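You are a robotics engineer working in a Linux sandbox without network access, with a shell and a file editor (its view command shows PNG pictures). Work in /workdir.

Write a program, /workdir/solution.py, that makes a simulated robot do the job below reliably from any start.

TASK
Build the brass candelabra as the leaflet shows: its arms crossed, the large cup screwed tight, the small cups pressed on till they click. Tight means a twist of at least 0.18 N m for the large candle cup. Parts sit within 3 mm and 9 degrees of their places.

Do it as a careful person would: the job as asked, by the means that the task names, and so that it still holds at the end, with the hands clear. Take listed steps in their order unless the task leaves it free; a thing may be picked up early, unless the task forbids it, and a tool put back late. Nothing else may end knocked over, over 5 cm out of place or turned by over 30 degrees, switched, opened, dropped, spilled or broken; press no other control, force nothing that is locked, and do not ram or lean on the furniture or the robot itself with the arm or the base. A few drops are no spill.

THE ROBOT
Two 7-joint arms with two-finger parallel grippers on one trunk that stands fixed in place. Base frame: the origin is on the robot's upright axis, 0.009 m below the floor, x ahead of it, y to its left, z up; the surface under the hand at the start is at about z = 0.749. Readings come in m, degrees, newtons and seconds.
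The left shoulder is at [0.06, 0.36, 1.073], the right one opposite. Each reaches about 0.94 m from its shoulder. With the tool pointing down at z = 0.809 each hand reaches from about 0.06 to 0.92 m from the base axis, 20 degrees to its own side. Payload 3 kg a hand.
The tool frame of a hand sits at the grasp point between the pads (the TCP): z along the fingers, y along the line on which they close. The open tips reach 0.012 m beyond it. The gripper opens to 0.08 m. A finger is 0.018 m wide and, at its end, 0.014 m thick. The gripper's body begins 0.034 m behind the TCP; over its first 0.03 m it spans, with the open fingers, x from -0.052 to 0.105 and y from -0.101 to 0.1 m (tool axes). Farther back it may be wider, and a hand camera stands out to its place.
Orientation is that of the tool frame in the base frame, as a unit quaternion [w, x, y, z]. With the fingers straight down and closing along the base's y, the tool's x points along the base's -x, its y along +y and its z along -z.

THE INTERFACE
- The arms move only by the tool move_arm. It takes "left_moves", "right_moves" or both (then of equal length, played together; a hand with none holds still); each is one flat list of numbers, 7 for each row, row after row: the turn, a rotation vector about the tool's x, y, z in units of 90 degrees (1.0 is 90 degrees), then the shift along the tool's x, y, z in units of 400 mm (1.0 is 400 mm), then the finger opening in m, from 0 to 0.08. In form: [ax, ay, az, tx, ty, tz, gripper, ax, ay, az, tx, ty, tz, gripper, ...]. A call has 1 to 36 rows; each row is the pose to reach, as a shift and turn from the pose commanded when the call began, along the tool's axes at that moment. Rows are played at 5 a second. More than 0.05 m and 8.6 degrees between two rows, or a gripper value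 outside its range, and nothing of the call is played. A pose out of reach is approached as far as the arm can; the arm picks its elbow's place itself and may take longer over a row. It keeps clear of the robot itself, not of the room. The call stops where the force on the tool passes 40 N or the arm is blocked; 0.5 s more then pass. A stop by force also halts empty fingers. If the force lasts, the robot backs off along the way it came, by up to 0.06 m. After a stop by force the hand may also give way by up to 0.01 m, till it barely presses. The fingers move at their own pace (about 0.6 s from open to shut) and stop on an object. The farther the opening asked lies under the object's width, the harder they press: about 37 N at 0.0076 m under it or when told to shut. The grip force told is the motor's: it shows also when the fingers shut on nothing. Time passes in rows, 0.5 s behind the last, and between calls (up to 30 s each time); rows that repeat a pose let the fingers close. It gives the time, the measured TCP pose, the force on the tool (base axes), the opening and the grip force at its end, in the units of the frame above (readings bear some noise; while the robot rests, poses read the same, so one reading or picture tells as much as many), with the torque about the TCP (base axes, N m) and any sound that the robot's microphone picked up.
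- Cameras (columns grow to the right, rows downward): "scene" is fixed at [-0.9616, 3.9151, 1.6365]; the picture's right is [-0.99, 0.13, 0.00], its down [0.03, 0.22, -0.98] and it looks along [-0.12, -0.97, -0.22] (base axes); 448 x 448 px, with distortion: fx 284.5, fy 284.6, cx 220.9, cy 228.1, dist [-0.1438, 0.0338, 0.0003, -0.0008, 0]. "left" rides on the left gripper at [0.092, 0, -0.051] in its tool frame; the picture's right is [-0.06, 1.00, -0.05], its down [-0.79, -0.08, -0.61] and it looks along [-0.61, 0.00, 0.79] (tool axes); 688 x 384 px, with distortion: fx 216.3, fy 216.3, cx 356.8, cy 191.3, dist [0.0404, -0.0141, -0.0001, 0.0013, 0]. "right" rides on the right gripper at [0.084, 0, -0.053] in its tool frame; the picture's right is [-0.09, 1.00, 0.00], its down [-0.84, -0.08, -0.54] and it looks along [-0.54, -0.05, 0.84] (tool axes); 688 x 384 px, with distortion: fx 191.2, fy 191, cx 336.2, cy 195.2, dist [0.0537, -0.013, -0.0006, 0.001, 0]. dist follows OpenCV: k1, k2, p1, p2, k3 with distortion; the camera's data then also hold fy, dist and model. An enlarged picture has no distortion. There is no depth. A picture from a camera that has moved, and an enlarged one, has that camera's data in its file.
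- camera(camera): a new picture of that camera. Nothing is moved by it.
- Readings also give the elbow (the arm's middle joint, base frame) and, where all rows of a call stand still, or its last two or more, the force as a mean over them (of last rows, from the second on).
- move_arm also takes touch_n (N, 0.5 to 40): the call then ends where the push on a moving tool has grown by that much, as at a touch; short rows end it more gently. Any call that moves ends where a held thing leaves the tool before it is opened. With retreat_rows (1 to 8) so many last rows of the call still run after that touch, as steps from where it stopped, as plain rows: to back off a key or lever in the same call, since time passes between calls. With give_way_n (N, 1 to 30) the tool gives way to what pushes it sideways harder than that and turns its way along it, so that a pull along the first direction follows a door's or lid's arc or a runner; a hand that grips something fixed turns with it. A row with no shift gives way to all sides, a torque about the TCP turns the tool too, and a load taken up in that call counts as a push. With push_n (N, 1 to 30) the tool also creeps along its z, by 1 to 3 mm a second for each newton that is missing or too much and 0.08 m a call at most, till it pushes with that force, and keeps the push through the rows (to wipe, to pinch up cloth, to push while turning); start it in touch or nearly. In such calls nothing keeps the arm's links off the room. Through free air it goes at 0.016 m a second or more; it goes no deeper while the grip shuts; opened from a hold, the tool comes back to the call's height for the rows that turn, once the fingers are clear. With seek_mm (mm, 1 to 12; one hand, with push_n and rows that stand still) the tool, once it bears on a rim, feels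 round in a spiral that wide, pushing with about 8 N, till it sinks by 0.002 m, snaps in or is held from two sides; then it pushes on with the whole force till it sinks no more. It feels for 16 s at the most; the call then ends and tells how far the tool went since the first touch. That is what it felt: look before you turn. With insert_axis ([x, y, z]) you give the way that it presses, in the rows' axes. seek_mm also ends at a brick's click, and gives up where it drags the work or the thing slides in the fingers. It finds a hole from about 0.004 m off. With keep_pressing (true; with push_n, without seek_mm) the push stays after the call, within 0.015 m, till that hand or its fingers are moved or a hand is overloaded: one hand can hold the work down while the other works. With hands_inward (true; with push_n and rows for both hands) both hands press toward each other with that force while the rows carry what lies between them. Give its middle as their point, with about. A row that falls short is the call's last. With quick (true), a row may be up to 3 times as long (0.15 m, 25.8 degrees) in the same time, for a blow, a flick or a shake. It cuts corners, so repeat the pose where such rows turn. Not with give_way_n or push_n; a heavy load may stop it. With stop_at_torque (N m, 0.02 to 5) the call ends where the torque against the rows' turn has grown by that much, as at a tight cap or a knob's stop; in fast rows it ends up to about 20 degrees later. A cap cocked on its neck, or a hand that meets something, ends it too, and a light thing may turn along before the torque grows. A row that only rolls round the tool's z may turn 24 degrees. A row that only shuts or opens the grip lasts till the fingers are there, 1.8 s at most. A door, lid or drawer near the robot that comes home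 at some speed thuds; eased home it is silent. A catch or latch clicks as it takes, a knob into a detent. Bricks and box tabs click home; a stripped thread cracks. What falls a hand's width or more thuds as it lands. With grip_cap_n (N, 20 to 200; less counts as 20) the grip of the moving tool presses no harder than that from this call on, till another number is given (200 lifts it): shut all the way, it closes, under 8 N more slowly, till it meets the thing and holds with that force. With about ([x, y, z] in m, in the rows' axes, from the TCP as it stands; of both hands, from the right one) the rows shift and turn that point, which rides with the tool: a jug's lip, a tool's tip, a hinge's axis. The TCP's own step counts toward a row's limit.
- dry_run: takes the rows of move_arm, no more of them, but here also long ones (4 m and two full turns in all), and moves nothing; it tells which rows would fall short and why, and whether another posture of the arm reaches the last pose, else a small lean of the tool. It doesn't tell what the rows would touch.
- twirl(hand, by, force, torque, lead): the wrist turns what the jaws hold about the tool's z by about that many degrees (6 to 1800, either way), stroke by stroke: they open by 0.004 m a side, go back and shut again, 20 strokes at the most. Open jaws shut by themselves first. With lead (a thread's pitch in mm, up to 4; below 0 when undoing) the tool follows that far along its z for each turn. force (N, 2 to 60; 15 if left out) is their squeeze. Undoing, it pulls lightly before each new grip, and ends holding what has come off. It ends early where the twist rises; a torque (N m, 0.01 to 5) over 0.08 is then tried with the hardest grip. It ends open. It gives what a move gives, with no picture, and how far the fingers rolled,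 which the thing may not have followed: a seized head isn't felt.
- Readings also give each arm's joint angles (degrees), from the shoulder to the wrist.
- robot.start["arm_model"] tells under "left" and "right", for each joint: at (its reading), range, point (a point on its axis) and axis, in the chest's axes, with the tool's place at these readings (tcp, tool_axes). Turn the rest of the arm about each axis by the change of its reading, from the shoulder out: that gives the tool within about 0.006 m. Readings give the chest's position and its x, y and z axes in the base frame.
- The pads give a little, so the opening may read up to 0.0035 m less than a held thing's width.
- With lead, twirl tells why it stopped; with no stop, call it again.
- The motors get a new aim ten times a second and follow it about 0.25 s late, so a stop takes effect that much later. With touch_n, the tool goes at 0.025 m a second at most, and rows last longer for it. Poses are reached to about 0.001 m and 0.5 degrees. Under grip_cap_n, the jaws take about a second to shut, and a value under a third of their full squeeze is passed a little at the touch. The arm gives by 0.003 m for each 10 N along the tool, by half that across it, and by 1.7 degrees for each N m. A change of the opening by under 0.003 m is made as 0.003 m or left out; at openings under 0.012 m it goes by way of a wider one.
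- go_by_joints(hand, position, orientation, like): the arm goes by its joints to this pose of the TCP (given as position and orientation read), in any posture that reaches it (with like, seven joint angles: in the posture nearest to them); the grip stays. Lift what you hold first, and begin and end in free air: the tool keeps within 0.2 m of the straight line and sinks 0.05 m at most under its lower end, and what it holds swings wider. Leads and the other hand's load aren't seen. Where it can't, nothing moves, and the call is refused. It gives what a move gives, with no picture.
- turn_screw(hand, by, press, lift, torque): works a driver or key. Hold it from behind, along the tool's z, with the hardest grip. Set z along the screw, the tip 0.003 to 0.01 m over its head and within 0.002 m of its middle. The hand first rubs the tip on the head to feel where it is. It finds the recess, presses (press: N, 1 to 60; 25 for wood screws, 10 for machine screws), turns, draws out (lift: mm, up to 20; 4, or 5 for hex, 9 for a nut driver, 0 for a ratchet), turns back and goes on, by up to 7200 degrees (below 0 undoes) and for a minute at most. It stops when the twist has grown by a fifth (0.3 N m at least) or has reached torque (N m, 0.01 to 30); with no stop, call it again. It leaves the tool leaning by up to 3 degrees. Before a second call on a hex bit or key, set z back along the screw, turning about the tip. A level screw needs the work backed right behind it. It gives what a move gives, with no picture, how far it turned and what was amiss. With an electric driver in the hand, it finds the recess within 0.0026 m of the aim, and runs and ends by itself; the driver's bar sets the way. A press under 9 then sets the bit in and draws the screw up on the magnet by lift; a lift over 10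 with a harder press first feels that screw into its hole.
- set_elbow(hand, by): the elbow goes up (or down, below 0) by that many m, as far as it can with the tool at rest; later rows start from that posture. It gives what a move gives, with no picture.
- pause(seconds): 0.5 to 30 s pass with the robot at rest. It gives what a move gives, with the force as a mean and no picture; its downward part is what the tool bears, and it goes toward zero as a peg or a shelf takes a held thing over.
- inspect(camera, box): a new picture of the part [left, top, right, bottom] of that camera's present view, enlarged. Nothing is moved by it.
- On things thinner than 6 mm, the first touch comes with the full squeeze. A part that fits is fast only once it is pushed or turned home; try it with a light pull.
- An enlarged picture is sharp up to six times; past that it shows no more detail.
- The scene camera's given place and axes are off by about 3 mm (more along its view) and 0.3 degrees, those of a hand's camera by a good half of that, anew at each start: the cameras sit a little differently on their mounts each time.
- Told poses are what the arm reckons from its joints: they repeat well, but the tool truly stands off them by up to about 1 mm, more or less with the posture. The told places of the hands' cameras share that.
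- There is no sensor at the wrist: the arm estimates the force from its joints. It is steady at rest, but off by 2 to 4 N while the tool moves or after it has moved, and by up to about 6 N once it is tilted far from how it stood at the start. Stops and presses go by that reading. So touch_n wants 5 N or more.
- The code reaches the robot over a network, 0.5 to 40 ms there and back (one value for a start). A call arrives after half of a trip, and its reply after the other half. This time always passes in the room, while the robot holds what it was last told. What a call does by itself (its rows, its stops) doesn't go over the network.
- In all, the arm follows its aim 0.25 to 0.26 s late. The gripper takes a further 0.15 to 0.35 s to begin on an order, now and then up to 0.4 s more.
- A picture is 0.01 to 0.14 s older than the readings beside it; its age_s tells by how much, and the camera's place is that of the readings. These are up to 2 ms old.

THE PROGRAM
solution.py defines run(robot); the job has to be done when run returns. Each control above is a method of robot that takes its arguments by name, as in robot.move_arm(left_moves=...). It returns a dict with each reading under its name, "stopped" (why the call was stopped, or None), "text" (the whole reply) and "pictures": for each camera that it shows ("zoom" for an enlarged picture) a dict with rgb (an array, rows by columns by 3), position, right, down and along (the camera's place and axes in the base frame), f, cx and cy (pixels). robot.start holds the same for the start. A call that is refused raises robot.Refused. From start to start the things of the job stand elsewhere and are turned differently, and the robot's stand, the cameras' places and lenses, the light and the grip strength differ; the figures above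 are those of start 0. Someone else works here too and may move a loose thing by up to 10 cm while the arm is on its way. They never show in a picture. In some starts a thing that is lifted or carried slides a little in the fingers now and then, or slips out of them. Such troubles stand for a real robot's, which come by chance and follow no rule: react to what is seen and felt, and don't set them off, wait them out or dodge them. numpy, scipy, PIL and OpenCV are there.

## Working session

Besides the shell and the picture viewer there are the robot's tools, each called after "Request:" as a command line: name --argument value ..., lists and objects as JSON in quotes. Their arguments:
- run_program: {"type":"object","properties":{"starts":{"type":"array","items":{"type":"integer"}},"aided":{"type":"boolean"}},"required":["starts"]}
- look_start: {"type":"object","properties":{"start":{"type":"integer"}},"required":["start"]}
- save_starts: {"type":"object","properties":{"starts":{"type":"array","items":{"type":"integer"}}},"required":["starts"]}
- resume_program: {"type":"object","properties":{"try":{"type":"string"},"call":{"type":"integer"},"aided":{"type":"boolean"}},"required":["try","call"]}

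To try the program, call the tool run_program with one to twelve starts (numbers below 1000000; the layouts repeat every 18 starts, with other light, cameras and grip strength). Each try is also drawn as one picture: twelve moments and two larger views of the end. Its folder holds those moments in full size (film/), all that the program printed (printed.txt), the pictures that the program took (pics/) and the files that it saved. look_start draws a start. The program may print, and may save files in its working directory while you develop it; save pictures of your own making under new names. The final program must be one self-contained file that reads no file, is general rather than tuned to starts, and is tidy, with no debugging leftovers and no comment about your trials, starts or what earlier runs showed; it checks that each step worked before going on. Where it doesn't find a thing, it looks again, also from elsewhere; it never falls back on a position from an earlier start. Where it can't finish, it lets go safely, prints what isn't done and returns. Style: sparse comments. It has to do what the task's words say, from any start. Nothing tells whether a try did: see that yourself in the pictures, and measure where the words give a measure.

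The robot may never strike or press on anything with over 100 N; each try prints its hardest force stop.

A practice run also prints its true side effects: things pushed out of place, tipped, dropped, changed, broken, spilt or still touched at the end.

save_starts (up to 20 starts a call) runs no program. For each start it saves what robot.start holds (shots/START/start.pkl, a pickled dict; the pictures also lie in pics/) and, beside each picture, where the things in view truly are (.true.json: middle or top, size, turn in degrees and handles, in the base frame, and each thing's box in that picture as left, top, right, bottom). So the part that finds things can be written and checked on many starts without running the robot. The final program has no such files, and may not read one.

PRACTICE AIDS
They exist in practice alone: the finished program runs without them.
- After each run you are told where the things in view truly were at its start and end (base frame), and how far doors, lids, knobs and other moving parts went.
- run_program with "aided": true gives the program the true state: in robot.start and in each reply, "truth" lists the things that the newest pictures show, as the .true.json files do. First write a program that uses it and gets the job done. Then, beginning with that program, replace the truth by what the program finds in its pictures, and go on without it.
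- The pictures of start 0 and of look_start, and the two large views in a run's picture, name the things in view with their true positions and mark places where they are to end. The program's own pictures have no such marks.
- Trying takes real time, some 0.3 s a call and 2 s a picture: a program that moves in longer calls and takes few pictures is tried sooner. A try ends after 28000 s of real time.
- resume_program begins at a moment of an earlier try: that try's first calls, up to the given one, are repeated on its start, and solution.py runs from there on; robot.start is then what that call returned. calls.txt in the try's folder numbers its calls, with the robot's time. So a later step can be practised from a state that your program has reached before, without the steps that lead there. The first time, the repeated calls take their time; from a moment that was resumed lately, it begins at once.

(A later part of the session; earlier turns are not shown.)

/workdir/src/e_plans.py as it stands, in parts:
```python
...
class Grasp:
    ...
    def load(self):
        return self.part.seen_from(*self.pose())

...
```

Request:
run_program --starts '[8,10,11,13,14,16,17,19,37,55]' --aided true

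```text
start 8: the program ran to its end; ended at 760 s after 492 calls; force stops 0; side effects: none; picture: runs/017_start8/film.png
truly, at the start (base frame, m): tall stem piece middle [0.42, 0.224, 0.762], turned 60.0 degrees; copper-banded stem ball middle [0.457, -0.234, 0.744], turned 80.0 degrees; long candelabra arm middle [0.596, -0.296, 0.75], turned 41.0 degrees; short stem spool middle [0.467, -0.132, 0.746], turned 109.0 degrees; short candelabra arm middle [0.606, 0.397, 0.75], turned -121.0 degrees; drip pan middle [0.671, 0.057, 0.739], turned -103.0 degrees; large candle cup middle [0.715, 0.209, 0.747], turned -68.0 degrees; small candle cup middle [0.316, -0.198, 0.747], turned 112.0 degrees; small candle cup middle [0.522, 0.208, 0.747], turned 9.0 degrees; small candle cup middle [0.452, 0.103, 0.747], turned -82.0 degrees; small candle cup middle [0.396, -0.089, 0.747], turned 99.0 degrees; candelabra foot middle [0.522, 0.002, 0.832], turned -143.0 degrees; candelabra leaflet middle [0.821, -0.239, 0.857], turned -105.0 degrees
truly, at the end (base frame, m): tall stem piece middle [0.523, 0.002, 0.792], turned 15.0 degrees; copper-banded stem ball middle [0.522, 0.002, 0.833], turned -169.0 degrees; long candelabra arm middle [0.522, 0.002, 0.861], turned 127.0 degrees; short stem spool middle [0.523, 0.002, 0.875], turned 162.0 degrees; short candelabra arm middle [0.523, 0.003, 0.905], turned 37.0 degrees; drip pan middle [0.522, 0.003, 0.913], turned -97.0 degrees; large candle cup middle [0.522, 0.003, 0.939], turned 109.0 degrees; small candle cup middle [0.577, -0.071, 0.886], turned -1.0 degrees; small candle cup middle [0.472, -0.036, 0.93], turned 180.0 degrees
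['236 313 TROUBLE the short arm is not as it seemed']

start 10: the program ran to its end; ended at 1154 s after 678 calls; force stops 0; side effects: none; picture: runs/017_start10/film.png
truly, at the start (base frame, m): tall stem piece middle [0.706, 0.478, 0.778], turned 57.0 degrees; copper-banded stem ball middle [0.41, 0.319, 0.759], turned -131.0 degrees; long candelabra arm middle [0.503, -0.127, 0.765], turned -99.0 degrees; short stem spool middle [0.411, -0.177, 0.761], turned 179.0 degrees; short candelabra arm middle [0.564, 0.485, 0.765], turned -46.0 degrees; drip pan middle [0.682, 0.312, 0.754], turned 24.0 degrees; large candle cup middle [0.383, 0.0, 0.762], turned 33.0 degrees; small candle cup middle [0.422, 0.17, 0.759], turned 99.0 degrees; small candle cup middle [0.67, -0.247, 0.759], turned 10.0 degrees; small candle cup middle [0.311, 0.449, 0.759], turned 20.0 degrees; small candle cup middle [0.369, -0.087, 0.759], turned -99.0 degrees; candelabra leaflet middle [0.834, -0.157, 0.88], turned -90.0 degrees; candelabra foot middle [0.577, 0.146, 0.855], turned -123.0 degrees
truly, at the end (base frame, m): tall stem piece middle [0.577, 0.145, 0.812], turned 83.0 degrees; copper-banded stem ball middle [0.577, 0.146, 0.856], turned -165.0 degrees; long candelabra arm middle [0.577, 0.146, 0.887], turned -123.0 degrees; short candelabra arm middle [0.577, 0.146, 0.935], turned -33.0 degrees; small candle cup middle [0.67, -0.247, 0.759], turned 10.0 degrees; small candle cup middle [0.632, 0.23, 0.914], turned -74.0 degrees
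Stopped, as no arm can get at the small cup. Not done: fit the small cup.
['87 101 TROUBLE no arm can get at the small cup', '87 101 TROUBLE no arm can get at the small cup', '87 101 TROUBLE no arm can get at the small cup', '87 101 TROUBLE no arm can get at the small cup', '87 101 TROUBLE no arm can get at the small cup', '87 101 TROUBLE no arm can get at the small cup', '87 101 TROUBLE no arm can get at the small cup', '87 101 TROUBLE no arm can get at the small cup']

start 11: the program ran to its end; ended at 776 s after 498 calls; force stops 0; side effects: none; picture: runs/017_start11/film.png
truly, at the start (base frame, m): tall stem piece middle [0.645, 0.101, 0.765], turned 57.0 degrees; copper-banded stem ball middle [0.431, -0.208, 0.747], turned 170.0 degrees; long candelabra arm middle [0.611, 0.257, 0.753], turned -69.0 degrees; short stem spool middle [0.489, 0.241, 0.749], turned 134.0 degrees; short candelabra arm middle [0.557, -0.26, 0.752], turned 93.0 degrees; drip pan middle [0.451, 0.086, 0.742], turned 48.0 degrees; large candle cup middle [0.4, -0.155, 0.749], turned 177.0 degrees; small candle cup middle [0.582, 0.078, 0.75], turned -41.0 degrees; small candle cup middle [0.749, -0.011, 0.75], turned 40.0 degrees; small candle cup middle [0.611, -0.374, 0.75], turned 4.0 degrees; small candle cup middle [0.625, -0.302, 0.75], turned -44.0 degrees; candelabra foot middle [0.644, -0.029, 0.839], turned -39.0 degrees; candelabra leaflet middle [0.882, -0.385, 0.866], turned -104.0 degrees
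truly, at the end (base frame, m): tall stem piece middle [0.644, -0.03, 0.798], turned -103.0 degrees; copper-banded stem ball middle [0.643, -0.03, 0.84], turned -80.0 degrees; long candelabra arm middle [0.643, -0.03, 0.87], turned -130.0 degrees; short stem spool middle [0.643, -0.03, 0.885], turned 109.0 degrees; short candelabra arm middle [0.643, -0.03, 0.917], turned 140.0 degrees; drip pan middle [0.643, -0.03, 0.925], turned 54.0 degrees; large candle cup middle [0.643, -0.03, 0.952], turned -94.0 degrees; small candle cup middle [0.581, -0.105, 0.896], turned 56.0 degrees; small candle cup middle [0.695, -0.073, 0.943], turned 60.0 degrees; small candle cup middle [0.705, 0.044, 0.897], turned 127.0 degrees
[]

start 13: the program ran to its end; ended at 820 s after 534 calls; force stops 0; side effects: none; picture: runs/017_start13/film.png
truly, at the start (base frame, m): tall stem piece middle [0.769, -0.03, 0.781], turned 37.0 degrees; copper-banded stem ball middle [0.562, -0.282, 0.762], turned 89.0 degrees; long candelabra arm middle [0.507, -0.264, 0.768], turned -113.0 degrees; short stem spool middle [0.485, 0.273, 0.764], turned -65.0 degrees; short candelabra arm middle [0.714, 0.307, 0.768], turned -17.0 degrees; drip pan middle [0.76, 0.092, 0.757], turned -152.0 degrees; large candle cup middle [0.483, -0.036, 0.765], turned 77.0 degrees; small candle cup middle [0.489, 0.026, 0.765], turned 24.0 degrees; small candle cup middle [0.423, -0.156, 0.765], turned 129.0 degrees; small candle cup middle [0.685, 0.13, 0.765], turned 98.0 degrees; small candle cup middle [0.386, -0.295, 0.765], turned -93.0 degrees; candelabra foot middle [0.617, 0.021, 0.856], turned -61.0 degrees; candelabra leaflet middle [0.838, -0.333, 0.891], turned -100.0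 degrees
truly, at the end (base frame, m): tall stem piece middle [0.617, 0.02, 0.814], turned -20.0 degrees; copper-banded stem ball middle [0.616, 0.02, 0.857], turned -116.0 degrees; long candelabra arm middle [0.617, 0.02, 0.887], turned -64.0 degrees; short stem spool middle [0.617, 0.02, 0.902], turned -97.0 degrees; short candelabra arm middle [0.617, 0.021, 0.934], turned -151.0 degrees; drip pan middle [0.617, 0.021, 0.942], turned -51.0 degrees; small candle cup middle [0.659, -0.068, 0.913], turned -117.0 degrees
['164 217 TROUBLE the stem ball is not as it seemed']

start 14: the program ran to its end; ended at 799 s after 532 calls; force stops 0; side effects: none; picture: runs/017_start14/film.png
truly, at the start (base frame, m): tall stem piece middle [0.483, 0.348, 0.763], turned 117.0 degrees; copper-banded stem ball middle [0.425, 0.214, 0.744], turned -27.0 degrees; long candelabra arm middle [0.568, 0.348, 0.75], turned -131.0 degrees; short stem spool middle [0.762, 0.349, 0.746], turned 151.0 degrees; short candelabra arm middle [0.456, -0.254, 0.75], turned -33.0 degrees; drip pan middle [0.846, 0.283, 0.739], turned 18.0 degrees; large candle cup middle [0.738, 0.229, 0.747], turned -90.0 degrees; small candle cup middle [0.414, -0.051, 0.748], turned -153.0 degrees; small candle cup middle [0.591, -0.28, 0.748], turned -143.0 degrees; small candle cup middle [0.518, -0.214, 0.748], turned 142.0 degrees; small candle cup middle [0.453, 0.005, 0.748], turned -122.0 degrees; candelabra foot middle [0.65, 0.075, 0.839], turned -88.0 degrees; candelabra leaflet middle [0.88, -0.127, 0.871], turned -108.0 degrees
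truly, at the end (base frame, m): tall stem piece middle [0.65, 0.076, 0.796], turned 30.0 degrees; copper-banded stem ball middle [0.651, 0.075, 0.84], turned -48.0 degrees; long candelabra arm middle [0.65, 0.075, 0.87], turned 92.0 degrees; short stem spool middle [0.65, 0.075, 0.885], turned 123.0 degrees; short candelabra arm middle [0.65, 0.076, 0.917], turned 2.0 degrees; drip pan middle [0.65, 0.075, 0.925], turned 20.0 degrees; small candle cup middle [0.653, -0.023, 0.896], turned -126.0 degrees; small candle cup middle [0.719, 0.078, 0.944], turned -174.0 degrees; small candle cup middle [0.647, 0.173, 0.896], turned -89.0 degrees
['160 200 TROUBLE the long arm slipped out of the fingers']

start 16: the program ran to its end; ended at 1119 s after 623 calls; force stops 0; side effects: none; picture: runs/017_start16/film.png
truly, at the start (base frame, m): tall stem piece middle [0.668, 0.143, 0.773], turned -124.0 degrees; copper-banded stem ball middle [0.5, -0.054, 0.756], turned 12.0 degrees; long candelabra arm middle [0.471, 0.315, 0.761], turned 134.0 degrees; short stem spool middle [0.448, 0.036, 0.758], turned -38.0 degrees; short candelabra arm middle [0.527, -0.193, 0.761], turned -75.0 degrees; drip pan middle [0.7, 0.277, 0.751], turned 56.0 degrees; small candle cup middle [0.581, 0.277, 0.759], turned -85.0 degrees; small candle cup middle [0.428, 0.163, 0.759], turned -126.0 degrees; small candle cup middle [0.439, -0.072, 0.759], turned -160.0 degrees; small candle cup middle [0.576, -0.035, 0.759], turned -71.0 degrees; candelabra leaflet middle [0.757, -0.183, 0.883], turned -92.0 degrees; candelabra foot middle [0.561, 0.096, 0.841], turned -127.0 degrees
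truly, at the end (base frame, m): tall stem piece middle [0.564, 0.095, 0.803], turned 68.0 degrees; copper-banded stem ball middle [0.564, 0.095, 0.842], turned -32.0 degrees; long candelabra arm middle [0.564, 0.095, 0.87], turned 75.0 degrees; short stem spool middle [0.564, 0.095, 0.884], turned -94.0 degrees; short candelabra arm middle [0.564, 0.095, 0.913], turned 165.0 degrees; small candle cup middle [0.587, 0.182, 0.894], turned 177.0 degrees; small candle cup middle [0.624, 0.079, 0.937], turned -115.0 degrees; small candle cup middle [0.542, 0.009, 0.894], turned -11.0 degrees
['340 606 TROUBLE the large cup does not sit in its place', '368 699 TROUBLE the large cup does not sit in its place', '398 795 TROUBLE the large cup does not sit in its place', '436 872 TROUBLE the saucer is not where it was']

start 17: the program ran to its end; ended at 802 s after 518 calls; force stops 0; side effects: none; picture: runs/017_start17/film.png
truly, at the start (base frame, m): tall stem piece middle [0.717, 0.213, 0.77], turned 158.0 degrees; copper-banded stem ball middle [0.43, -0.187, 0.752], turned -94.0 degrees; long candelabra arm middle [0.548, 0.399, 0.758], turned -91.0 degrees; short candelabra arm middle [0.446, -0.057, 0.758], turned 104.0 degrees; drip pan middle [0.357, 0.146, 0.747], turned -134.0 degrees; large candle cup middle [0.391, 0.204, 0.755], turned -106.0 degrees; small candle cup middle [0.648, 0.123, 0.755], turned -79.0 degrees; small candle cup middle [0.376, 0.019, 0.755], turned -147.0 degrees; small candle cup middle [0.48, -0.259, 0.755], turned 54.0 degrees; candelabra leaflet middle [0.771, -0.235, 0.88], turned -102.0 degrees; candelabra foot middle [0.552, 0.102, 0.841], turned -146.0 degrees
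truly, at the end (base frame, m): tall stem piece middle [0.551, 0.102, 0.801], turned 73.0 degrees; copper-banded stem ball middle [0.552, 0.103, 0.842], turned 31.0 degrees; long candelabra arm middle [0.552, 0.102, 0.871], turned -56.0 degrees; short stem spool middle [0.552, 0.102, 0.885], turned 180.0 degrees; small candle cup middle [0.5, 0.18, 0.896], turned -106.0 degrees; small candle cup middle [0.604, 0.025, 0.896], turned 145.0 degrees
['240 307 TROUBLE the right hand met something', '248 320 TROUBLE the short arm is no longer where it was']

start 19: the program ran to its end; ended at 473 s after 343 calls; force stops 0; side effects: none; picture: runs/017_start19/film.png
truly, at the start (base frame, m): tall stem piece middle [0.372, 0.004, 0.779], turned -30.0 degrees; copper-banded stem ball middle [0.485, 0.152, 0.76], turned 23.0 degrees; long candelabra arm middle [0.465, 0.269, 0.766], turned 14.0 degrees; short candelabra arm middle [0.486, -0.403, 0.766], turned 176.0 degrees; drip pan middle [0.356, 0.099, 0.755], turned -42.0 degrees; large candle cup middle [0.618, 0.12, 0.763], turned 151.0 degrees; small candle cup middle [0.421, -0.195, 0.761], turned -176.0 degrees; small candle cup middle [0.429, -0.276, 0.761], turned -89.0 degrees; small candle cup middle [0.501, -0.213, 0.761], turned 138.0 degrees; small candle cup middle [0.427, -0.09, 0.761], turned 57.0 degrees; candelabra leaflet middle [0.769, -0.274, 0.876], turned -95.0 degrees; candelabra foot middle [0.565, 0.013, 0.854], turned -125.0 degrees
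truly, at the end (base frame, m): tall stem piece middle [0.566, 0.013, 0.811], turned -65.0 degrees; copper-banded stem ball middle [0.566, 0.014, 0.855], turned -19.0 degrees; long candelabra arm middle [0.565, 0.013, 0.885], turned 55.0 degrees; short stem spool middle [0.566, 0.014, 0.9], turned 120.0 degrees; short candelabra arm middle [0.565, 0.013, 0.932], turned -34.0 degrees; drip pan middle [0.496, -0.038, 0.755], turned -72.0 degrees; large candle cup middle [0.667, 0.14, 0.763], turned 83.0 degrees; small candle cup middle [0.421, -0.195, 0.761], turned -176.0 degrees; small candle cup middle [0.429, -0.276, 0.761], turned -89.0 degrees; small candle cup middle [0.501, -0.213, 0.761], turned 138.0 degrees; small candle cup middle [0.478, -0.529, 0.761], turned -104.0 degrees
Stopped, as no arm can get at the drip pan. Not done: fit the drip pan, fit the large cup, fit the small cup, fit the small cup, fit the small cup, fit the small cup.
['107 134 TROUBLE the left hand met something', '111 146 TROUBLE the large cup is no longer where it was', '185 256 TROUBLE the stem ball slipped out of the fingers', '326 427 TROUBLE the drip pan slipped out of the fingers', '340 438 TROUBLE no arm can get at the drip pan', '340 438 TROUBLE no arm can get at the drip pan', '340 438 TROUBLE no arm can get at the drip pan', '340 438 TROUBLE no arm can get at the drip pan']

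start 37: the program ran to its end; ended at 985 s after 623 calls; force stops 0; side effects: none; picture: runs/017_start37/film.png
truly, at the start (base frame, m): tall stem piece middle [0.372, 0.004, 0.779], turned -30.0 degrees; copper-banded stem ball middle [0.485, 0.152, 0.76], turned 23.0 degrees; long candelabra arm middle [0.465, 0.269, 0.766], turned 14.0 degrees; short candelabra arm middle [0.486, -0.403, 0.766], turned 176.0 degrees; drip pan middle [0.356, 0.099, 0.755], turned -42.0 degrees; large candle cup middle [0.618, 0.12, 0.763], turned 151.0 degrees; small candle cup middle [0.421, -0.195, 0.761], turned -176.0 degrees; small candle cup middle [0.429, -0.276, 0.761], turned -89.0 degrees; small candle cup middle [0.501, -0.213, 0.761], turned 138.0 degrees; small candle cup middle [0.427, -0.09, 0.761], turned 57.0 degrees; candelabra foot middle [0.565, 0.013, 0.854], turned -125.0 degrees; candelabra leaflet middle [0.769, -0.274, 0.876], turned -95.0 degrees
truly, at the end (base frame, m): tall stem piece middle [0.566, 0.013, 0.811], turned -74.0 degrees; copper-banded stem ball middle [0.566, 0.014, 0.855], turned -73.0 degrees; long candelabra arm middle [0.565, 0.014, 0.885], turned 55.0 degrees; short stem spool middle [0.566, 0.014, 0.9], turned 128.0 degrees; short candelabra arm middle [0.566, 0.014, 0.932], turned -35.0 degrees; drip pan middle [0.566, 0.014, 0.94], turned -29.0 degrees; large candle cup middle [0.566, 0.014, 0.967], turned -142.0 degrees; small candle cup middle [0.621, 0.093, 0.911], turned 178.0 degrees; small candle cup middle [0.621, -0.025, 0.958], turned -94.0 degrees; small candle cup middle [0.509, -0.066, 0.911], turned -21.0 degrees
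['564 902 TROUBLE the small cup is not as it seemed']

start 55: the program ran to its end; ended at 1036 s after 645 calls; force stops 0; side effects: none; picture: runs/017_start55/film.png
truly, at the start (base frame, m): tall stem piece middle [0.372, 0.004, 0.779], turned -30.0 degrees; copper-banded stem ball middle [0.485, 0.152, 0.76], turned 23.0 degrees; long candelabra arm middle [0.465, 0.269, 0.766], turned 14.0 degrees; short stem spool middle [0.322, 0.374, 0.762], turned -160.0 degrees; short candelabra arm middle [0.486, -0.403, 0.766], turned 176.0 degrees; drip pan middle [0.356, 0.099, 0.755], turned -42.0 degrees; large candle cup middle [0.618, 0.12, 0.763], turned 151.0 degrees; small candle cup middle [0.421, -0.195, 0.761], turned -176.0 degrees; small candle cup middle [0.429, -0.276, 0.761], turned -89.0 degrees; small candle cup middle [0.501, -0.213, 0.761], turned 138.0 degrees; small candle cup middle [0.427, -0.09, 0.761], turned 57.0 degrees; candelabra leaflet middle [0.769, -0.274, 0.876], turned -95.0 degrees; candelabra foot middle [0.565, 0.013, 0.854], turned -125.0 degrees
truly, at the end (base frame, m): tall stem piece middle [0.565, 0.014, 0.811], turned -65.0 degrees; copper-banded stem ball middle [0.566, 0.013, 0.855], turned -75.0 degrees; long candelabra arm middle [0.566, 0.014, 0.885], turned 54.0 degrees; short stem spool middle [0.566, 0.013, 0.9], turned 118.0 degrees; short candelabra arm middle [0.566, 0.014, 0.932], turned -35.0 degrees; small candle cup middle [0.621, -0.025, 0.958], turned -94.0 degrees; small candle cup middle [0.508, -0.064, 0.911], turned -145.0 degrees
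['534 862 TROUBLE the small cup is not as it seemed']
```

```bash
cd /workdir && cp -r src bak/src_017 && python stats.py 017; cut -c1-170 runs/017_start16/dbg.txt | awk '$1>=290 && $1<=470'
```

```text
017_start8 | dz -0.6 +0.4 ds +0.2 -0.0 yaw +0.0 +0.8 s 0.96 | min fit 0.59 load 0.70 sight 0.55 seen 0.63 | thr 00000000000 | press 19,19,23,19 | slid [] | []
017_start10 | dz +2.5 +2.2 ds -0.6 -0.6 yaw -0.2 -0.5 s 1.06 | min fit 0.48 load 0.59 sight 0.62 seen 0.69 | thr 0000000000 | press 23,23,23 | slid [] | ["385 go_by_joints ['heard: thud', 'stopped (left hand): the h", "410 move_arm ['stopped in row 4 (left hand): the held thing "]
017_start11 | dz +2.1 +0.3 ds -0.1 -0.1 yaw +0.4 -0.2 s 1.02 | min fit 0.60 load 0.66 sight 0.62 seen 0.70 | thr 00000000000 | press 27,23,19,23 | slid [] | []
017_start13 | dz +0.7 +0.5 ds -0.2 -0.1 yaw +0.3 +0.5 s 1.03 | min fit 0.66 load 0.68 sight 0.64 seen 0.63 | thr 00000010000 | press 23,23,27,19 | slid [] | []
017_start14 | dz +2.0 +0.4 ds -0.6 -0.1 yaw +1.3 -0.2 s 1.03 | min fit 0.69 load 0.71 sight 0.66 seen 0.71 | thr 00000000000 | press 19,23,23 | slid [(245, 9, 0)] | ["159 move_arm ['stopped in row 4 (left hand): the held thing "]
017_start16 | dz +0.6 -0.2 ds -0.0 +0.3 yaw +0.7 +0.0 s 0.94 | min fit 0.64 load 0.64 sight 0.17 seen 0.23 | thr 00000000000 | press 19,19,23 | slid [] | []
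017_start17 | dz +0.4 +0.5 ds -0.1 +0.1 yaw -0.2 +0.6 s 0.98 | min fit 0.63 load 0.71 sight 0.53 seen 0.64 | thr 00000010000 | press 23,27,19,23 | slid [] | []
017_start19 | dz -0.2 +1.7 ds +0.2 -0.2 yaw +0.1 +0.8 s 1.02 | min fit 0.66 load 0.73 sight 0.55 seen 0.67 | thr 00000 | press  | slid [] | ["184 move_arm ['stopped in row 4 (left hand): the held thing ", "325 go_by_joints ['heard: thud', 'stopped (right hand): the "]
017_start37 | dz +0.7 +0.6 ds +0.1 +0.1 yaw -0.2 +0.5 s 1.02 | min fit 0.49 load 0.73 sight 0.65 seen 0.66 | thr 00000000000 | press 23,19,23,23 | slid [(215, 11, 0)] | []
017_start55 | dz +1.2 +0.3 ds -0.3 -0.0 yaw -0.9 +0.9 s 1.02 | min fit 0.51 load 0.66 sight 0.61 seen 0.69 | thr 00000000000 | press 23,19,19,27 | slid [] | []
290 376    fit [-0.46 -0.09 0.24] 0.6387 0.2447
293 380    fit [0.10 -0.07 -0.40] 0.683 -0.158
295 383    grip 0.0271 0.02815 [-0.17 0.06 -0.30]
305 393    load [-0.26 -0.62 0.16] [0.10 -0.05 -0.00] 0.7234 0 0
305 393    sight [0.17 0.07 0.18] 0.6503
310 398    thread 0 height 5.513 top 12 goal 3 [0.35 0.29] [0.20 -2.30 3.50]
314 402    seen [0.05 -0.06 1.59] [-0.00 -0.10 0.00] 0.7363
318 406 cup [0.01 0.23 5.94] 0.04244 0.6947
322 473 twirl [-0.14 0.44 3.69] None
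323 537 twirl [-0.04 -0.06 1.59] None
324 555 twirl [1.76 -2.66 1.49] the twist at the wrist rose to the torque asked for
327 557    seen [-0.31 -1.39 -1.73] [0.57 -0.47 0.00] 0.314
330 560    seen [0.24 -1.48 -3.47] [2.14 -1.70 -0.00] 0.5385
333 563    seen [-0.97 0.78 -3.63] [0.01 -0.75 0.00] 0.2761
336 569    seen [-0.58 -1.20 -1.10] [0.78 -0.98 0.00] 0.2534
340 606 TROUBLE the large cup does not sit in its place
348 619 cup [-3.07 -3.59 0.47] 0.04826 0.7308
352 648 twirl [-3.04 -4.36 -1.11] the twist at the wrist rose to the torque asked for
355 651    seen [-1.52 -0.57 1.31] [-0.02 -0.21 -0.00] 0.2925
358 654    seen [0.42 -0.72 -1.86] [1.49 -1.01 -0.00] 0.2259
361 658    seen [-1.05 -1.61 -3.57] [2.33 -1.55 0.00] 0.5485
364 664    seen [-2.85 -3.23 0.45] [-0.02 0.03 -0.00] 0.752
368 699 TROUBLE the large cup does not sit in its place
376 711 cup [-1.68 -2.69 -0.69] 1.363 0.5167
382 744 twirl [-1.84 -5.86 -2.81] the twist at the wrist rose to the torque asked for
385 746    seen [-1.28 -0.21 -2.56] [-0.37 -0.54 0.00] 0.2806
388 749    seen [0.44 -2.04 -3.61] [2.12 -1.69 -0.00] 0.5512
391 753    seen [-2.39 -2.13 -2.83] [2.06 -0.09 0.00] 0.5237
394 758    seen [-1.32 0.65 -0.17] [0.66 -0.10 -0.00] 0.239
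398 795 TROUBLE the large cup does not sit in its place
406 808 cup [-2.65 -3.24 1.67] 0.9633 0.5857
412 842 twirl [1.06 -5.16 1.99] the twist at the wrist rose to the torque asked for
415 845    seen [2.59 -0.23 0.36] [-0.19 0.00 0.00] 0.6996
415 845 MOUNT small cup 0.6362
415 845 pick small cup left [0.5805 0.2771 0.7593] 0 yaw 300 tilt 0
421 852    fit [-0.30 0.67 0.11] 0.7984 0.1062
424 856    fit [0.06 -0.17 0.00] 0.7934 0.1076
426 859    grip 0.0232 0.0244 [0.15 0.05 -0.40]
427 860       route 4 0.02 [0.02 0.02] 152
436 872    load [-0.41 -0.10 0.11] [0.08 0.02 0.00] 0.8059 0 0
436 872    sight [-2.59 2.41 -1.03] 0.1664
436 872 TROUBLE the saucer is not where it was
440 876    load [0.61 -0.09 -0.54] [0.12 -0.09 0.00] 0.776 0 0
441 880    set 0 0.2809 0.4295 [-0.40 -0.80 0.60]
457 901 disc [0.5633 0.0928 0.7510] 0.0008985 0.6319
466 915 arm [0.5635 0.0956 0.8541] 0.6268 75.17
466 915 MOUNT small cup 0.6395
466 915 pick small cup left [0.4800 -0.1899 0.7593] 0 yaw 300 tilt 0
```

View /workdir/runs/017_start16/film.png

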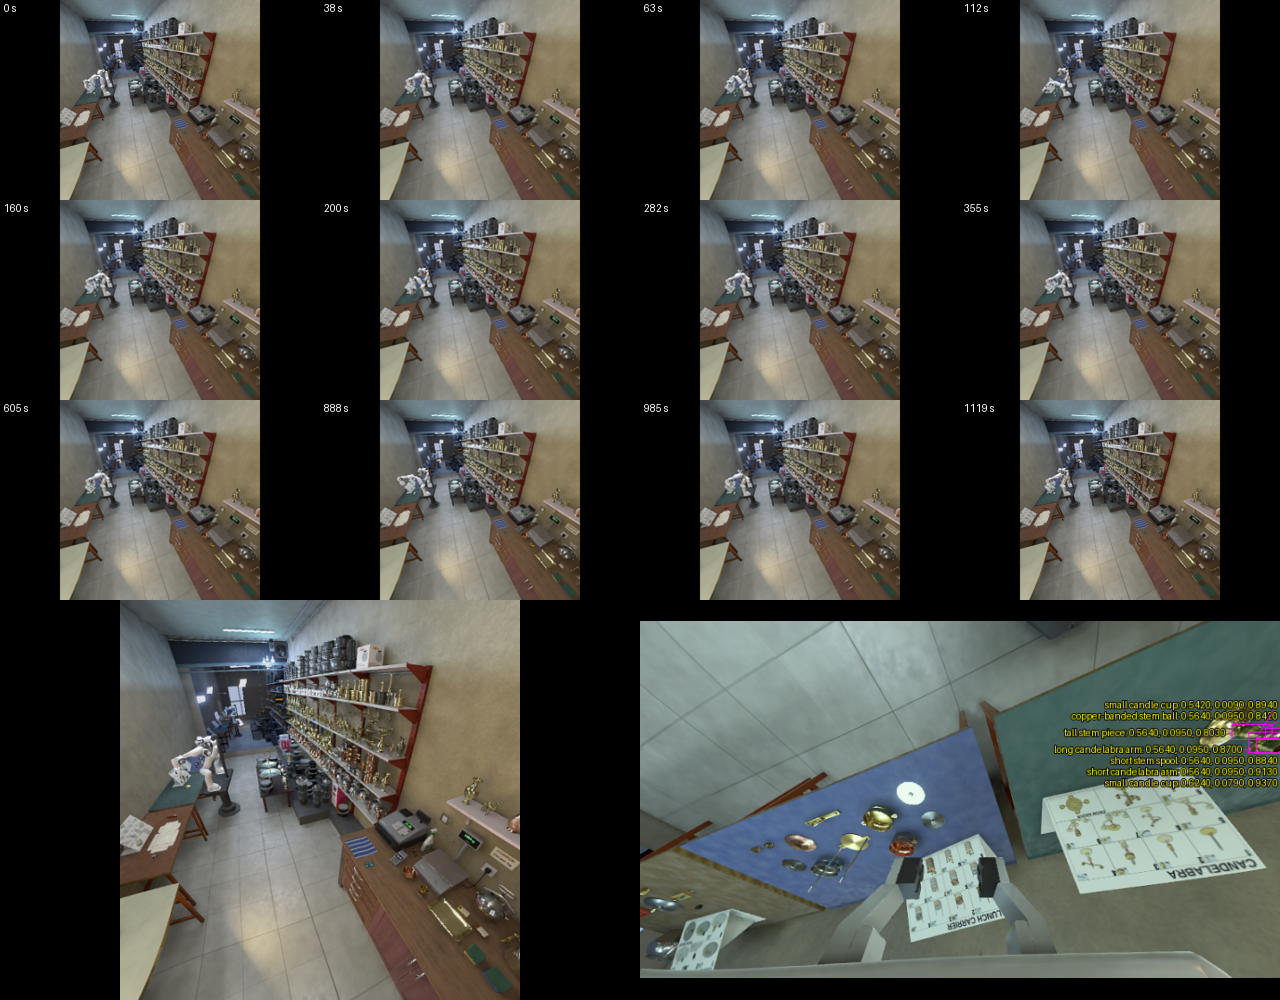

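```bash
cd /workdir && cat > tw.py <<'E'
import sys,pickle,glob,numpy as np
for d in [g for a in sys.argv[1:] for g in sorted(glob.glob(f'runs/{a}*'))]:
    log=pickle.load(open(d+'/log.pkl','rb')); T={}; print(d); last=None; st={}
    tw=[i for i,l in enumerate(log) if l[0]=='twirl']
    for i,(n,kw,r) in enumerate(log):
        st.update(r)
        for t in r.get('truth',[]): T[t['name']]=t
        if tw and tw[0]-3<=i<=tw[-1]+12:
            if n=='twirl':
                h=kw['hand']; print('  ',i,'twirl',kw['by'],r['stopped'],[l[:150] for l in r['text'].split('\n') if 'roll' in l or 'turn' in l][:1],np.round(r[h+'_position'],4),r[h+'_contact_force'],r[h+'_wrist_torque'])
            elif r.get('truth'):
                s=' '.join('%s %s %.0f'%(k.split()[-1],np.round(T[k]['centre'],4),T[k]['yaw']) for k in ('candelabra foot','large candle cup','drip pan','long candelabra arm') if k in T)
                if s!=last: print('  ',i,s)
                last=s
E
python tw.py 017_start16; python - <<'E'
import pickle
log=pickle.load(open('/workdir/runs/017_start16/log.pkl','rb'))
print(log[324][2]['text']); print(log[324][2].keys())
E
```

```text
runs/017_start16
   319 foot [0.561 0.096 0.841] -127 cup [0.561 0.096 0.951] -63 pan [0.561 0.095 0.92 ] -71 arm [0.561 0.096 0.87 ] 143
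   322 twirl 900 None ['fingers rolled: 900.0'] [0.5609 0.0964 0.961 ] [-0.9, -0.8, -0.9] [0.01, -0.08, 0.14]
   323 twirl 900 None ['fingers rolled: 900.0'] [0.561  0.0959 0.9589] [0.2, -1.4, -0.7] [0.08, -0.08, -0.02]
   324 twirl 900 the twist at the wrist rose to the torque asked for ['fingers rolled: 122.0'] [0.5628 0.0933 0.9588] [-0.4, -1.2, -0.8] [0.04, -0.11, -0.09]
   325 foot [0.558 0.091 0.841] -138 cup [0.558 0.091 0.945] -57 pan [0.559 0.091 0.92 ] -83 arm [0.558 0.092 0.87 ] 132
   339 twirl -180 None ['fingers rolled: -180.0'] [0.5586 0.0915 0.9608] [-0.4, -0.9, -0.9] [0.2, 0.0, -0.02]
   340 foot [0.558 0.091 0.841] -138 cup [0.558 0.091 0.946] 123 pan [0.559 0.091 0.92 ] -82 arm [0.558 0.092 0.87 ] 132
   352 twirl 900 the twist at the wrist rose to the torque asked for ['fingers rolled: 154.0'] [0.558  0.0916 0.9562] [-0.9, 0.5, -1.1] [-0.03, -0.08, 0.03]
   353 foot [0.558 0.092 0.841] -138 cup [0.558 0.092 0.946] -44 pan [0.559 0.092 0.92 ] -83 arm [0.558 0.092 0.87 ] 132
   367 twirl -180 None ['fingers rolled: -180.0'] [0.5581 0.0915 0.9594] [-1.5, -0.6, 0.2] [0.07, -0.12, 0.01]
   368 foot [0.558 0.091 0.841] -137 cup [0.558 0.091 0.946] 142 pan [0.559 0.091 0.92 ] -82 arm [0.558 0.092 0.87 ] 133
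   382 twirl 900 the twist at the wrist rose to the torque asked for ['fingers rolled: 214.0'] [0.5592 0.0901 0.9545] [0.2, -1.0, -1.0] [0.2, -0.07, 0.03]
   383 foot [0.559 0.091 0.841] -144 cup [0.559 0.091 0.946] -60 pan [0.559 0.091 0.92 ] -88 arm [0.559 0.091 0.87 ] 126
   397 twirl -180 None ['fingers rolled: -180.0'] [0.559  0.0907 0.9601] [0.2, -0.7, -0.2] [0.05, -0.05, -0.09]
   398 foot [0.559 0.09  0.841] -144 cup [0.559 0.09  0.946] 123 pan [0.56 0.09 0.92] -88 arm [0.559 0.091 0.87 ] 126
   412 twirl 900 the twist at the wrist rose to the torque asked for ['fingers rolled: 226.0'] [0.5621 0.0908 0.9593] [0.7, -0.6, -0.2] [0.07, 0.02, -0.02]
   413 foot [0.564 0.095 0.841] 165 cup [0.564 0.095 0.946] -107 pan [0.564 0.095 0.92 ] -140 arm [0.564 0.095 0.87 ] 75
time: 554.9
left_position: [0.3304, 0.62, 1.1803]
left_orientation: [-0.001, -0.173, 0.985, 0.002]
left_contact_force: [0.1, 0.8, -1.3]
left_mean force: [0.13, 0.89, -1.33]
left_wrist_torque: [-0.05, 0.0, 0.0]
left_opening: 0.0593
left_gripper_force: 0.0
left_joint angles: [-42.6, -33.5, -0.9, 134.9, -0.8, 78.6, -23.3]
left_elbow: [-0.019, 0.2891, 1.3823]
right_position: [0.5628, 0.0933, 0.9588]
right_orientation: [-0.004, -0.138, 0.99, -0.006]
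right_contact_force: [-0.4, -1.2, -0.8]
right_mean force: [-0.54, -1.02, -0.9]
right_wrist_torque: [0.04, -0.11, -0.09]
right_opening: 0.0432
right_gripper_force: 0.1
right_joint angles: [33.6, 29.4, 10.1, 94.2, -6.1, 57.7, 29.7]
right_elbow: [0.24, -0.223, 1.308]
chest position: [-0.0001, -0.0001, 1.073]
chest axes: [[1.0, 0.0, 0.0], [0.0, 1.0, 0.0], [0.0, 0.0, 1.0]]
fingers rolled: 122.0
strokes: 3
stopped: the twist at the wrist rose to the torque asked for
dict_keys(['stopped', 'text', 'time', 'left_position', 'left_orientation', 'left_contact_force', 'left_mean force', 'left_wrist_torque', 'left_opening', 'left_gripper_force', 'left_joint angles', 'left_elbow', 'right_position', 'right_orientation', 'right_contact_force', 'right_mean force', 'right_wrist_torque', 'right_opening', 'right_gripper_force', 'right_joint angles', 'right_elbow', 'chest position', 'chest axes', 'fingers rolled', 'strokes', 'truth', 'pictures', 'tag'])
```

```bash
cd /workdir && sed -n 320,328p runs/017_start16/calls.txt | cut -c1-150; cat > exp9.py <<'E'
import numpy as np
def run(robot):
    h='right'
    def show(tag,r):
        T={t['name']:t for t in r.get('truth',[])}
        q=r[h+'_orientation']
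        print(tag,'t%.1f'%r['time'],'j7',r[h+'_joint angles'][6],'tq',r[h+'_wrist_torque'],'F',r[h+'_contact_force'],r[h+'_opening'],r['stopped'] or '',r.get('heard',''),[(T[k]['yaw'],T[k]['centre'][2]) for k in('candelabra foot','large candle cup') if k in T])
    def mv(rows,**k): return robot.move_arm(**{h+'_moves':[float(x) for r in rows for x in r]},**k)
    show('start',robot.start)
    show('back',mv([[0,0,-k*20/90,0,0,0,0.04] for k in (1,2,3,4)]))
    show('shut',mv([[0]*7]*2))
    for a in [20]*4+[4]*16:
        show('roll %d'%a,mv([[0,0,a/90*k/2,0,0,0,0] for k in (1,2)]))
    show('pause',robot.pause(seconds=1))
    show('open',mv([[0]*6+[0.04]]*2))
    show('pause',robot.pause(seconds=1))
E
cp exp9.py solution.py
```

```text
320 408.3 s move_arm
321 409.0 s move_arm
322 473.1 s twirl
323 536.6 s twirl
324 554.9 s twirl
325 556.4 s move_arm
326 557.4 s pause
327 557.4 s inspect
328 559.0 s go_by_joints
```

Request:
resume_program --try "017_start16" --call 323 --aided true

```text
start 16: the program ran to its end; ended at 561 s after 25 calls; force stops 0; side effects: the hand isn't clear of ca top; picture: runs/018_start16/film.png
truly, at the start (base frame, m): tall stem piece middle [0.668, 0.143, 0.773], turned -124.0 degrees; copper-banded stem ball middle [0.5, -0.054, 0.756], turned 12.0 degrees; long candelabra arm middle [0.471, 0.315, 0.761], turned 134.0 degrees; short stem spool middle [0.448, 0.036, 0.758], turned -38.0 degrees; short candelabra arm middle [0.527, -0.193, 0.761], turned -75.0 degrees; drip pan middle [0.7, 0.277, 0.751], turned 56.0 degrees; small candle cup middle [0.581, 0.277, 0.759], turned -85.0 degrees; small candle cup middle [0.428, 0.163, 0.759], turned -126.0 degrees; small candle cup middle [0.439, -0.072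, 0.759], turned -160.0 degrees; small candle cup middle [0.576, -0.035, 0.759], turned -71.0 degrees; candelabra leaflet middle [0.757, -0.183, 0.883], turned -92.0 degrees; candelabra foot middle [0.561, 0.096, 0.841], turned -127.0 degrees
truly, at the end (base frame, m): tall stem piece middle [0.561, 0.096, 0.803], turned 97.0 degrees; copper-banded stem ball middle [0.56, 0.095, 0.842], turned -3.0 degrees; long candelabra arm middle [0.56, 0.096, 0.87], turned 104.0 degrees; short stem spool middle [0.56, 0.096, 0.884], turned -65.0 degrees; short candelabra arm middle [0.56, 0.096, 0.913], turned -166.0 degrees; drip pan middle [0.56, 0.095, 0.92], turned -111.0 degrees; large candle cup middle [0.56, 0.095, 0.945], turned -95.0 degrees; small candle cup middle [0.581, 0.277, 0.759], turned -85.0 degrees; small candle cup middle [0.428, 0.163, 0.759], turned -126.0 degrees; small candle cup middle [0.439, -0.072, 0.759], turned -160.0 degrees; small candle cup middle [0.576, -0.035, 0.759], turned -71.0 degrees; candelabra foot middle [0.56, 0.095, 0.841], turned -166.0 degrees; candelabra leaflet middle [0.757, -0.183, 0.883], turned -92.0 degrees
start t536.6 j7 -39.6 tq [0.08, -0.08, -0.02] F [0.2, -1.4, -0.7] 0.0426   [(-127.0, 0.841)]
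back t537.9 j7 -114.9 tq [0.18, -0.03, -0.13] F [0.0, -1.6, -0.4] 0.0396   [(-127.0, 0.841)]
shut t539.2 j7 -114.9 tq [-0.02, -0.06, -0.05] F [-0.6, -0.7, -0.9] 0.0271   [(-127.0, 0.841)]
roll 20 t540.1 j7 -96.3 tq [0.17, -0.01, 0.12] F [-0.1, -2.1, -0.2] 0.0271   [(-127.0, 0.841)]
roll 20 t541.0 j7 -77.9 tq [0.19, -0.21, 0.33] F [-1.1, -0.8, -0.2] 0.0265   [(-128.0, 0.841)]
roll 20 t541.9 j7 -58.7 tq [-0.02, 0.04, 0.27] F [1.9, 0.1, -0.7] 0.0265   [(-139.0, 0.841)]
roll 20 t542.8 j7 -40.0 tq [0.04, -0.24, 0.13] F [1.4, 2.0, -1.1] 0.0269   [(-157.0, 0.841)]
roll 4 t543.7 j7 -36.5 tq [-0.01, -0.03, 0.3] F [0.0, -0.1, -0.6] 0.0269   [(-157.0, 0.841)]
roll 4 t544.6 j7 -32.5 tq [-0.2, -0.14, 0.26] F [-0.8, 0.3, -1.2] 0.0274   [(-157.0, 0.841)]
roll 4 t545.5 j7 -29.0 tq [-0.07, -0.28, 0.03] F [-0.9, -0.5, -0.2] 0.0276   [(-157.0, 0.841)]
roll 4 t546.4 j7 -25.1 tq [-0.23, 0.07, 0.17] F [0.9, 0.8, -1.4] 0.0274   [(-157.0, 0.841)]
roll 4 t547.3 j7 -21.1 tq [0.1, -0.1, 0.0] F [-1.0, -0.2, -1.2] 0.0274   [(-157.0, 0.841)]
roll 4 t548.2 j7 -17.2 tq [0.09, -0.28, -0.02] F [-2.0, -1.4, -0.1] 0.0269   [(-157.0, 0.841)]
roll 4 t549.1 j7 -13.3 tq [-0.02, -0.06, -0.14] F [0.1, -0.7, -0.9] 0.0265   [(-157.0, 0.841)]
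roll 4 t550.0 j7 -10.1 tq [0.15, -0.08, 0.24] F [1.5, 1.5, -0.6] 0.0262   [(-157.0, 0.842)]
roll 4 t551.0 j7 -6.4 tq [0.0, -0.1, 0.39] F [2.3, -1.4, -0.4] 0.0262   [(-160.0, 0.841)]
roll 4 t551.9 j7 -2.6 tq [0.09, -0.05, 0.15] F [-3.9, -2.2, 1.5] 0.0265   [(-163.0, 0.841)]
roll 4 t552.8 j7 1.0 tq [-0.08, -0.33, 0.27] F [-2.9, -0.3, -0.3] 0.0265   [(-166.0, 0.841)]
roll 4 t553.7 j7 5.1 tq [0.17, -0.1, 0.36] F [-0.5, -2.0, -0.4] 0.0269   [(-166.0, 0.841)]
roll 4 t554.6 j7 8.9 tq [-0.01, -0.22, 0.27] F [-0.3, -1.4, -1.6] 0.0271   [(-166.0, 0.841)]
roll 4 t555.5 j7 12.6 tq [0.04, 0.06, 0.36] F [-0.3, -0.9, 0.1] 0.0274   [(-166.0, 0.841)]
roll 4 t556.4 j7 16.5 tq [-0.14, -0.03, 0.12] F [0.0, -0.3, -0.5] 0.0274   [(-166.0, 0.841)]
roll 4 t557.3 j7 20.5 tq [0.19, 0.15, 0.28] F [1.1, -2.3, -0.5] 0.0274   [(-166.0, 0.841)]
pause t558.8 j7 20.6 tq [0.2, 0.13, 0.24] F [1.0, -2.0, -0.6] 0.0274   [(-166.0, 0.841)]
open t559.9 j7 20.6 tq [0.2, 0.15, 0.17] F [0.8, -1.8, -0.5] 0.0403   [(-166.0, 0.841)]
pause t561.4 j7 20.6 tq [0.22, 0.15, 0.17] F [0.8, -1.9, -0.6] 0.0403   [(-166.0, 0.841)]
```

```bash
cd /workdir && python tw.py 017_start10 017_start8 017_start17 015 014 | grep -v "twirl 900 None" | cut -c1-150; cat > exp10.py <<'E'
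import numpy as np
def run(robot):
    h='right' if robot.start['right_position'][2]<robot.start['left_position'][2] else 'left'
    def mv(rows,**k): return robot.move_arm(**{h+'_moves':[float(x) for r in rows for x in r]},**k)
    def state():
        r=mv([[0,0,0,0,0,-0.04/0.4,0.045]]); T={t['name']:t for t in r['truth']}; mv([[0,0,0,0,0,0.04/0.4,0.045]])
        f,c=T.get('candelabra foot'),T.get('large candle cup')
        return (f['yaw'],(c['yaw']-f['yaw'])%360,c['centre'][2]) if f and c else None
    def tw(by,**k):
        r=robot.twirl(hand=h,by=by,**k); print(by,k.get('torque'),r['fingers rolled'],r['strokes'],(r['stopped'] or '')[:60],r.get('heard',''),state())
    for t in (0.05,0.1,0.15,0.2,0.25,0.3,0.35,0.4): tw(900 if t<.06 else 200,torque=t,lead=1.25)
    for t in (0.1,0.1,0.2,0.2,0.2,0.25,0.25,0.25,0.3,0.3,0.3,0.4,0.4):
        robot.twirl(hand=h,by=-100,force=60,lead=-1.25); tw(300,torque=t,lead=1.25)
E
cp exp10.py solution.py; grep twirl runs/017_start10/calls.txt
```

```text
runs/017_start10
   330 foot [0.577 0.146 0.855] -123 cup [0.577 0.146 0.978] -93 pan [0.577 0.145 0.944] 111 arm [0.577 0.146 0.887] -123
   334 twirl 900 the twist at the wrist rose to the torque asked for ['fingers rolled: 770.0'] [0.5773 0.1446 0.984 ] [-1.2, -0.3, 0.8] [0.01, -0.13, 
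   335 foot [0.577 0.146 0.855] -123 cup [0.577 0.146 0.972] 12 pan [0.577 0.145 0.943] 110 arm [0.577 0.146 0.887] -123
runs/017_start8
   357 foot [0.522 0.003 0.832] -143 cup [0.522 0.003 0.944] -69 pan [0.521 0.003 0.913] -97 arm [0.522 0.002 0.861] 127
   361 twirl 900 the twist at the wrist rose to the torque asked for ['fingers rolled: 671.0'] [0.5215 0.0028 0.9492] [0.0, -0.2, -0.1] [-0.02, -0.05,
   362 foot [0.522 0.003 0.832] -143 cup [0.522 0.003 0.939] 109 pan [0.522 0.003 0.913] -97 arm [0.522 0.003 0.861] 127
runs/017_start17
   374 foot [0.552 0.102 0.841] -146 cup [0.552 0.102 0.955] -72 pan [0.552 0.102 0.924] -145 arm [0.552 0.102 0.871] -56
   378 twirl 900 the twist at the wrist rose to the torque asked for ['fingers rolled: 744.0'] [0.5514 0.1026 0.9608] [1.2, -0.2, 0.8] [0.16, 0.07, -0
   379 foot [0.552 0.102 0.841] -146 cup [0.552 0.102 0.95 ] 73 pan [0.551 0.102 0.923] -146 arm [0.552 0.102 0.871] -56
runs/015_start1
   343 foot [0.565 0.013 0.854] -125 cup [0.565 0.013 0.973] -65 pan [0.566 0.013 0.94 ] -31 arm [0.565 0.013 0.885] 54
   347 twirl 900 the twist at the wrist rose to the torque asked for ['fingers rolled: 606.0'] [0.5653 0.0134 0.9816] [0.4, -0.5, 0.0] [-0.03, -0.06, 
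   348 foot [0.565 0.013 0.854] -125 cup [0.565 0.013 0.967] -145 pan [0.566 0.013 0.94 ] -31 arm [0.565 0.013 0.885] 54
runs/015_start15
   305 foot [0.604 0.087 0.833] -58 cup [0.604 0.087 0.947] 80 pan [0.604 0.087 0.915] 89 arm [0.604 0.087 0.863] -59
   309 twirl 900 the twist at the wrist rose to the torque asked for ['fingers rolled: 852.0'] [0.6038 0.0864 0.955 ] [-0.3, -1.7, 2.6] [0.11, -0.03, 
   310 foot [0.604 0.087 0.833] -58 cup [0.604 0.087 0.941] 103 pan [0.604 0.087 0.915] 88 arm [0.605 0.087 0.863] -60
runs/015_start2
   351 foot [0.695 0.068 0.84 ] -106 cup [0.695 0.068 0.953] -106 pan [0.695 0.068 0.922] -8 arm [0.695 0.068 0.87 ] -108
   355 twirl 900 the twist at the wrist rose to the torque asked for ['fingers rolled: 489.0'] [0.6946 0.0682 0.9633] [1.0, 0.3, -0.9] [-0.04, 0.03, 0
   356 foot [0.695 0.068 0.84 ] -111 cup [0.695 0.068 0.948] -39 pan [0.695 0.068 0.922] -13 arm [0.695 0.068 0.87 ] -113
runs/015_start4
   349 foot [0.648 0.054 0.838] -63 cup [0.648 0.054 0.956] -122 pan [0.649 0.054 0.923] -95 arm [0.648 0.054 0.868] 122
   353 twirl 900 the twist at the wrist rose to the torque asked for ['fingers rolled: 842.0'] [0.6486 0.0536 0.9612] [-0.2, 1.0, 0.4] [-0.06, 0.06, 0
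   354 foot [0.648 0.054 0.838] -63 cup [0.648 0.054 0.95 ] -98 pan [0.648 0.054 0.922] -95 arm [0.648 0.054 0.868] 122
runs/015_start5
   363 foot [0.668 0.081 0.84 ] -139 cup [0.668 0.081 0.948] 160 pan [0.667 0.082 0.918] -11 arm [0.668 0.081 0.869] 133
   367 twirl 900 the twist at the wrist rose to the torque asked for ['fingers rolled: 637.0'] [0.6682 0.081  0.9525] [-0.5, 1.1, 0.0] [-0.23, -0.15, 
   368 foot [0.668 0.081 0.84 ] -143 cup [0.668 0.081 0.943] 52 pan [0.668 0.082 0.918] -15 arm [0.668 0.081 0.869] 129
runs/015_start7
   448 foot [0.554 0.228 0.841] -95 cup [0.554 0.228 0.95 ] -124 pan [0.554 0.228 0.92 ] -37 arm [0.554 0.228 0.87 ] 84
   452 twirl 900 the twist at the wrist rose to the torque asked for ['fingers rolled: 359.0'] [0.5541 0.2272 0.9588] [-0.4, 1.1, 1.5] [-0.15, -0.14, 
   453 foot [0.552 0.229 0.841] -98 cup [0.552 0.229 0.945] 41 pan [0.552 0.229 0.92 ] -39 arm [0.552 0.229 0.87 ] 81
runs/014_start0
   345 foot [ 0.66  -0.01   0.857] -87 cup [ 0.66  -0.01   0.978] -58 pan [ 0.66  -0.011  0.945] -95 arm [ 0.66  -0.011  0.889] 93
   349 twirl 900 the twist at the wrist rose to the torque asked for ['fingers rolled: 555.0'] [ 0.6606 -0.0115  0.9864] [-1.3, 0.4, 0.8] [0.05, 0.02,
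   350 foot [ 0.66  -0.011  0.857] -86 cup [ 0.66  -0.011  0.973] -65 pan [ 0.66  -0.011  0.945] -95 arm [ 0.66  -0.01   0.889] 93
runs/014_start12
   309 foot [0.472 0.098 0.843] -130 cup [0.472 0.098 0.962] -120 pan [0.472 0.099 0.929] 35 arm [0.472 0.099 0.875] 50
   313 twirl 900 the twist at the wrist rose to the torque asked for ['fingers rolled: 580.0'] [0.4714 0.0984 0.9687] [1.7, -1.4, -1.8] [0.23, 0.35, -
   314 foot [0.472 0.099 0.843] -130 cup [0.472 0.099 0.956] -162 pan [0.472 0.099 0.929] 35 arm [0.472 0.099 0.874] 50
runs/014_start6
   383 foot [ 0.621 -0.07   0.83 ] -99 cup [ 0.621 -0.07   0.94 ] -82 pan [ 0.62 -0.07  0.91] 165 arm [ 0.62  -0.07   0.859] -100
   387 twirl 900 the twist at the wrist rose to the torque asked for ['fingers rolled: 359.0'] [ 0.6205 -0.0707  0.9487] [-0.2, 1.3, -1.4] [-0.26, 0.1
   388 foot [ 0.621 -0.07   0.83 ] -99 cup [ 0.621 -0.07   0.936] 81 pan [ 0.62 -0.07  0.91] 165 arm [ 0.62  -0.07   0.859] -100
runs/014_start9
   337 foot [0.656 0.087 0.846] -92 cup [0.656 0.087 0.963] -58 pan [0.657 0.087 0.931] -102 arm [0.656 0.087 0.877] 88
   341 twirl 900 the twist at the wrist rose to the torque asked for ['fingers rolled: 282.0'] [0.6568 0.0872 0.9711] [-1.2, 2.1, -1.8] [-0.18, -0.08,
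   342 foot [0.656 0.087 0.846] -92 cup [0.656 0.087 0.959] 158 pan [0.657 0.087 0.931] -102 arm [0.656 0.087 0.877] 88
333 530.4 s twirl
334 600.3 s twirl
```

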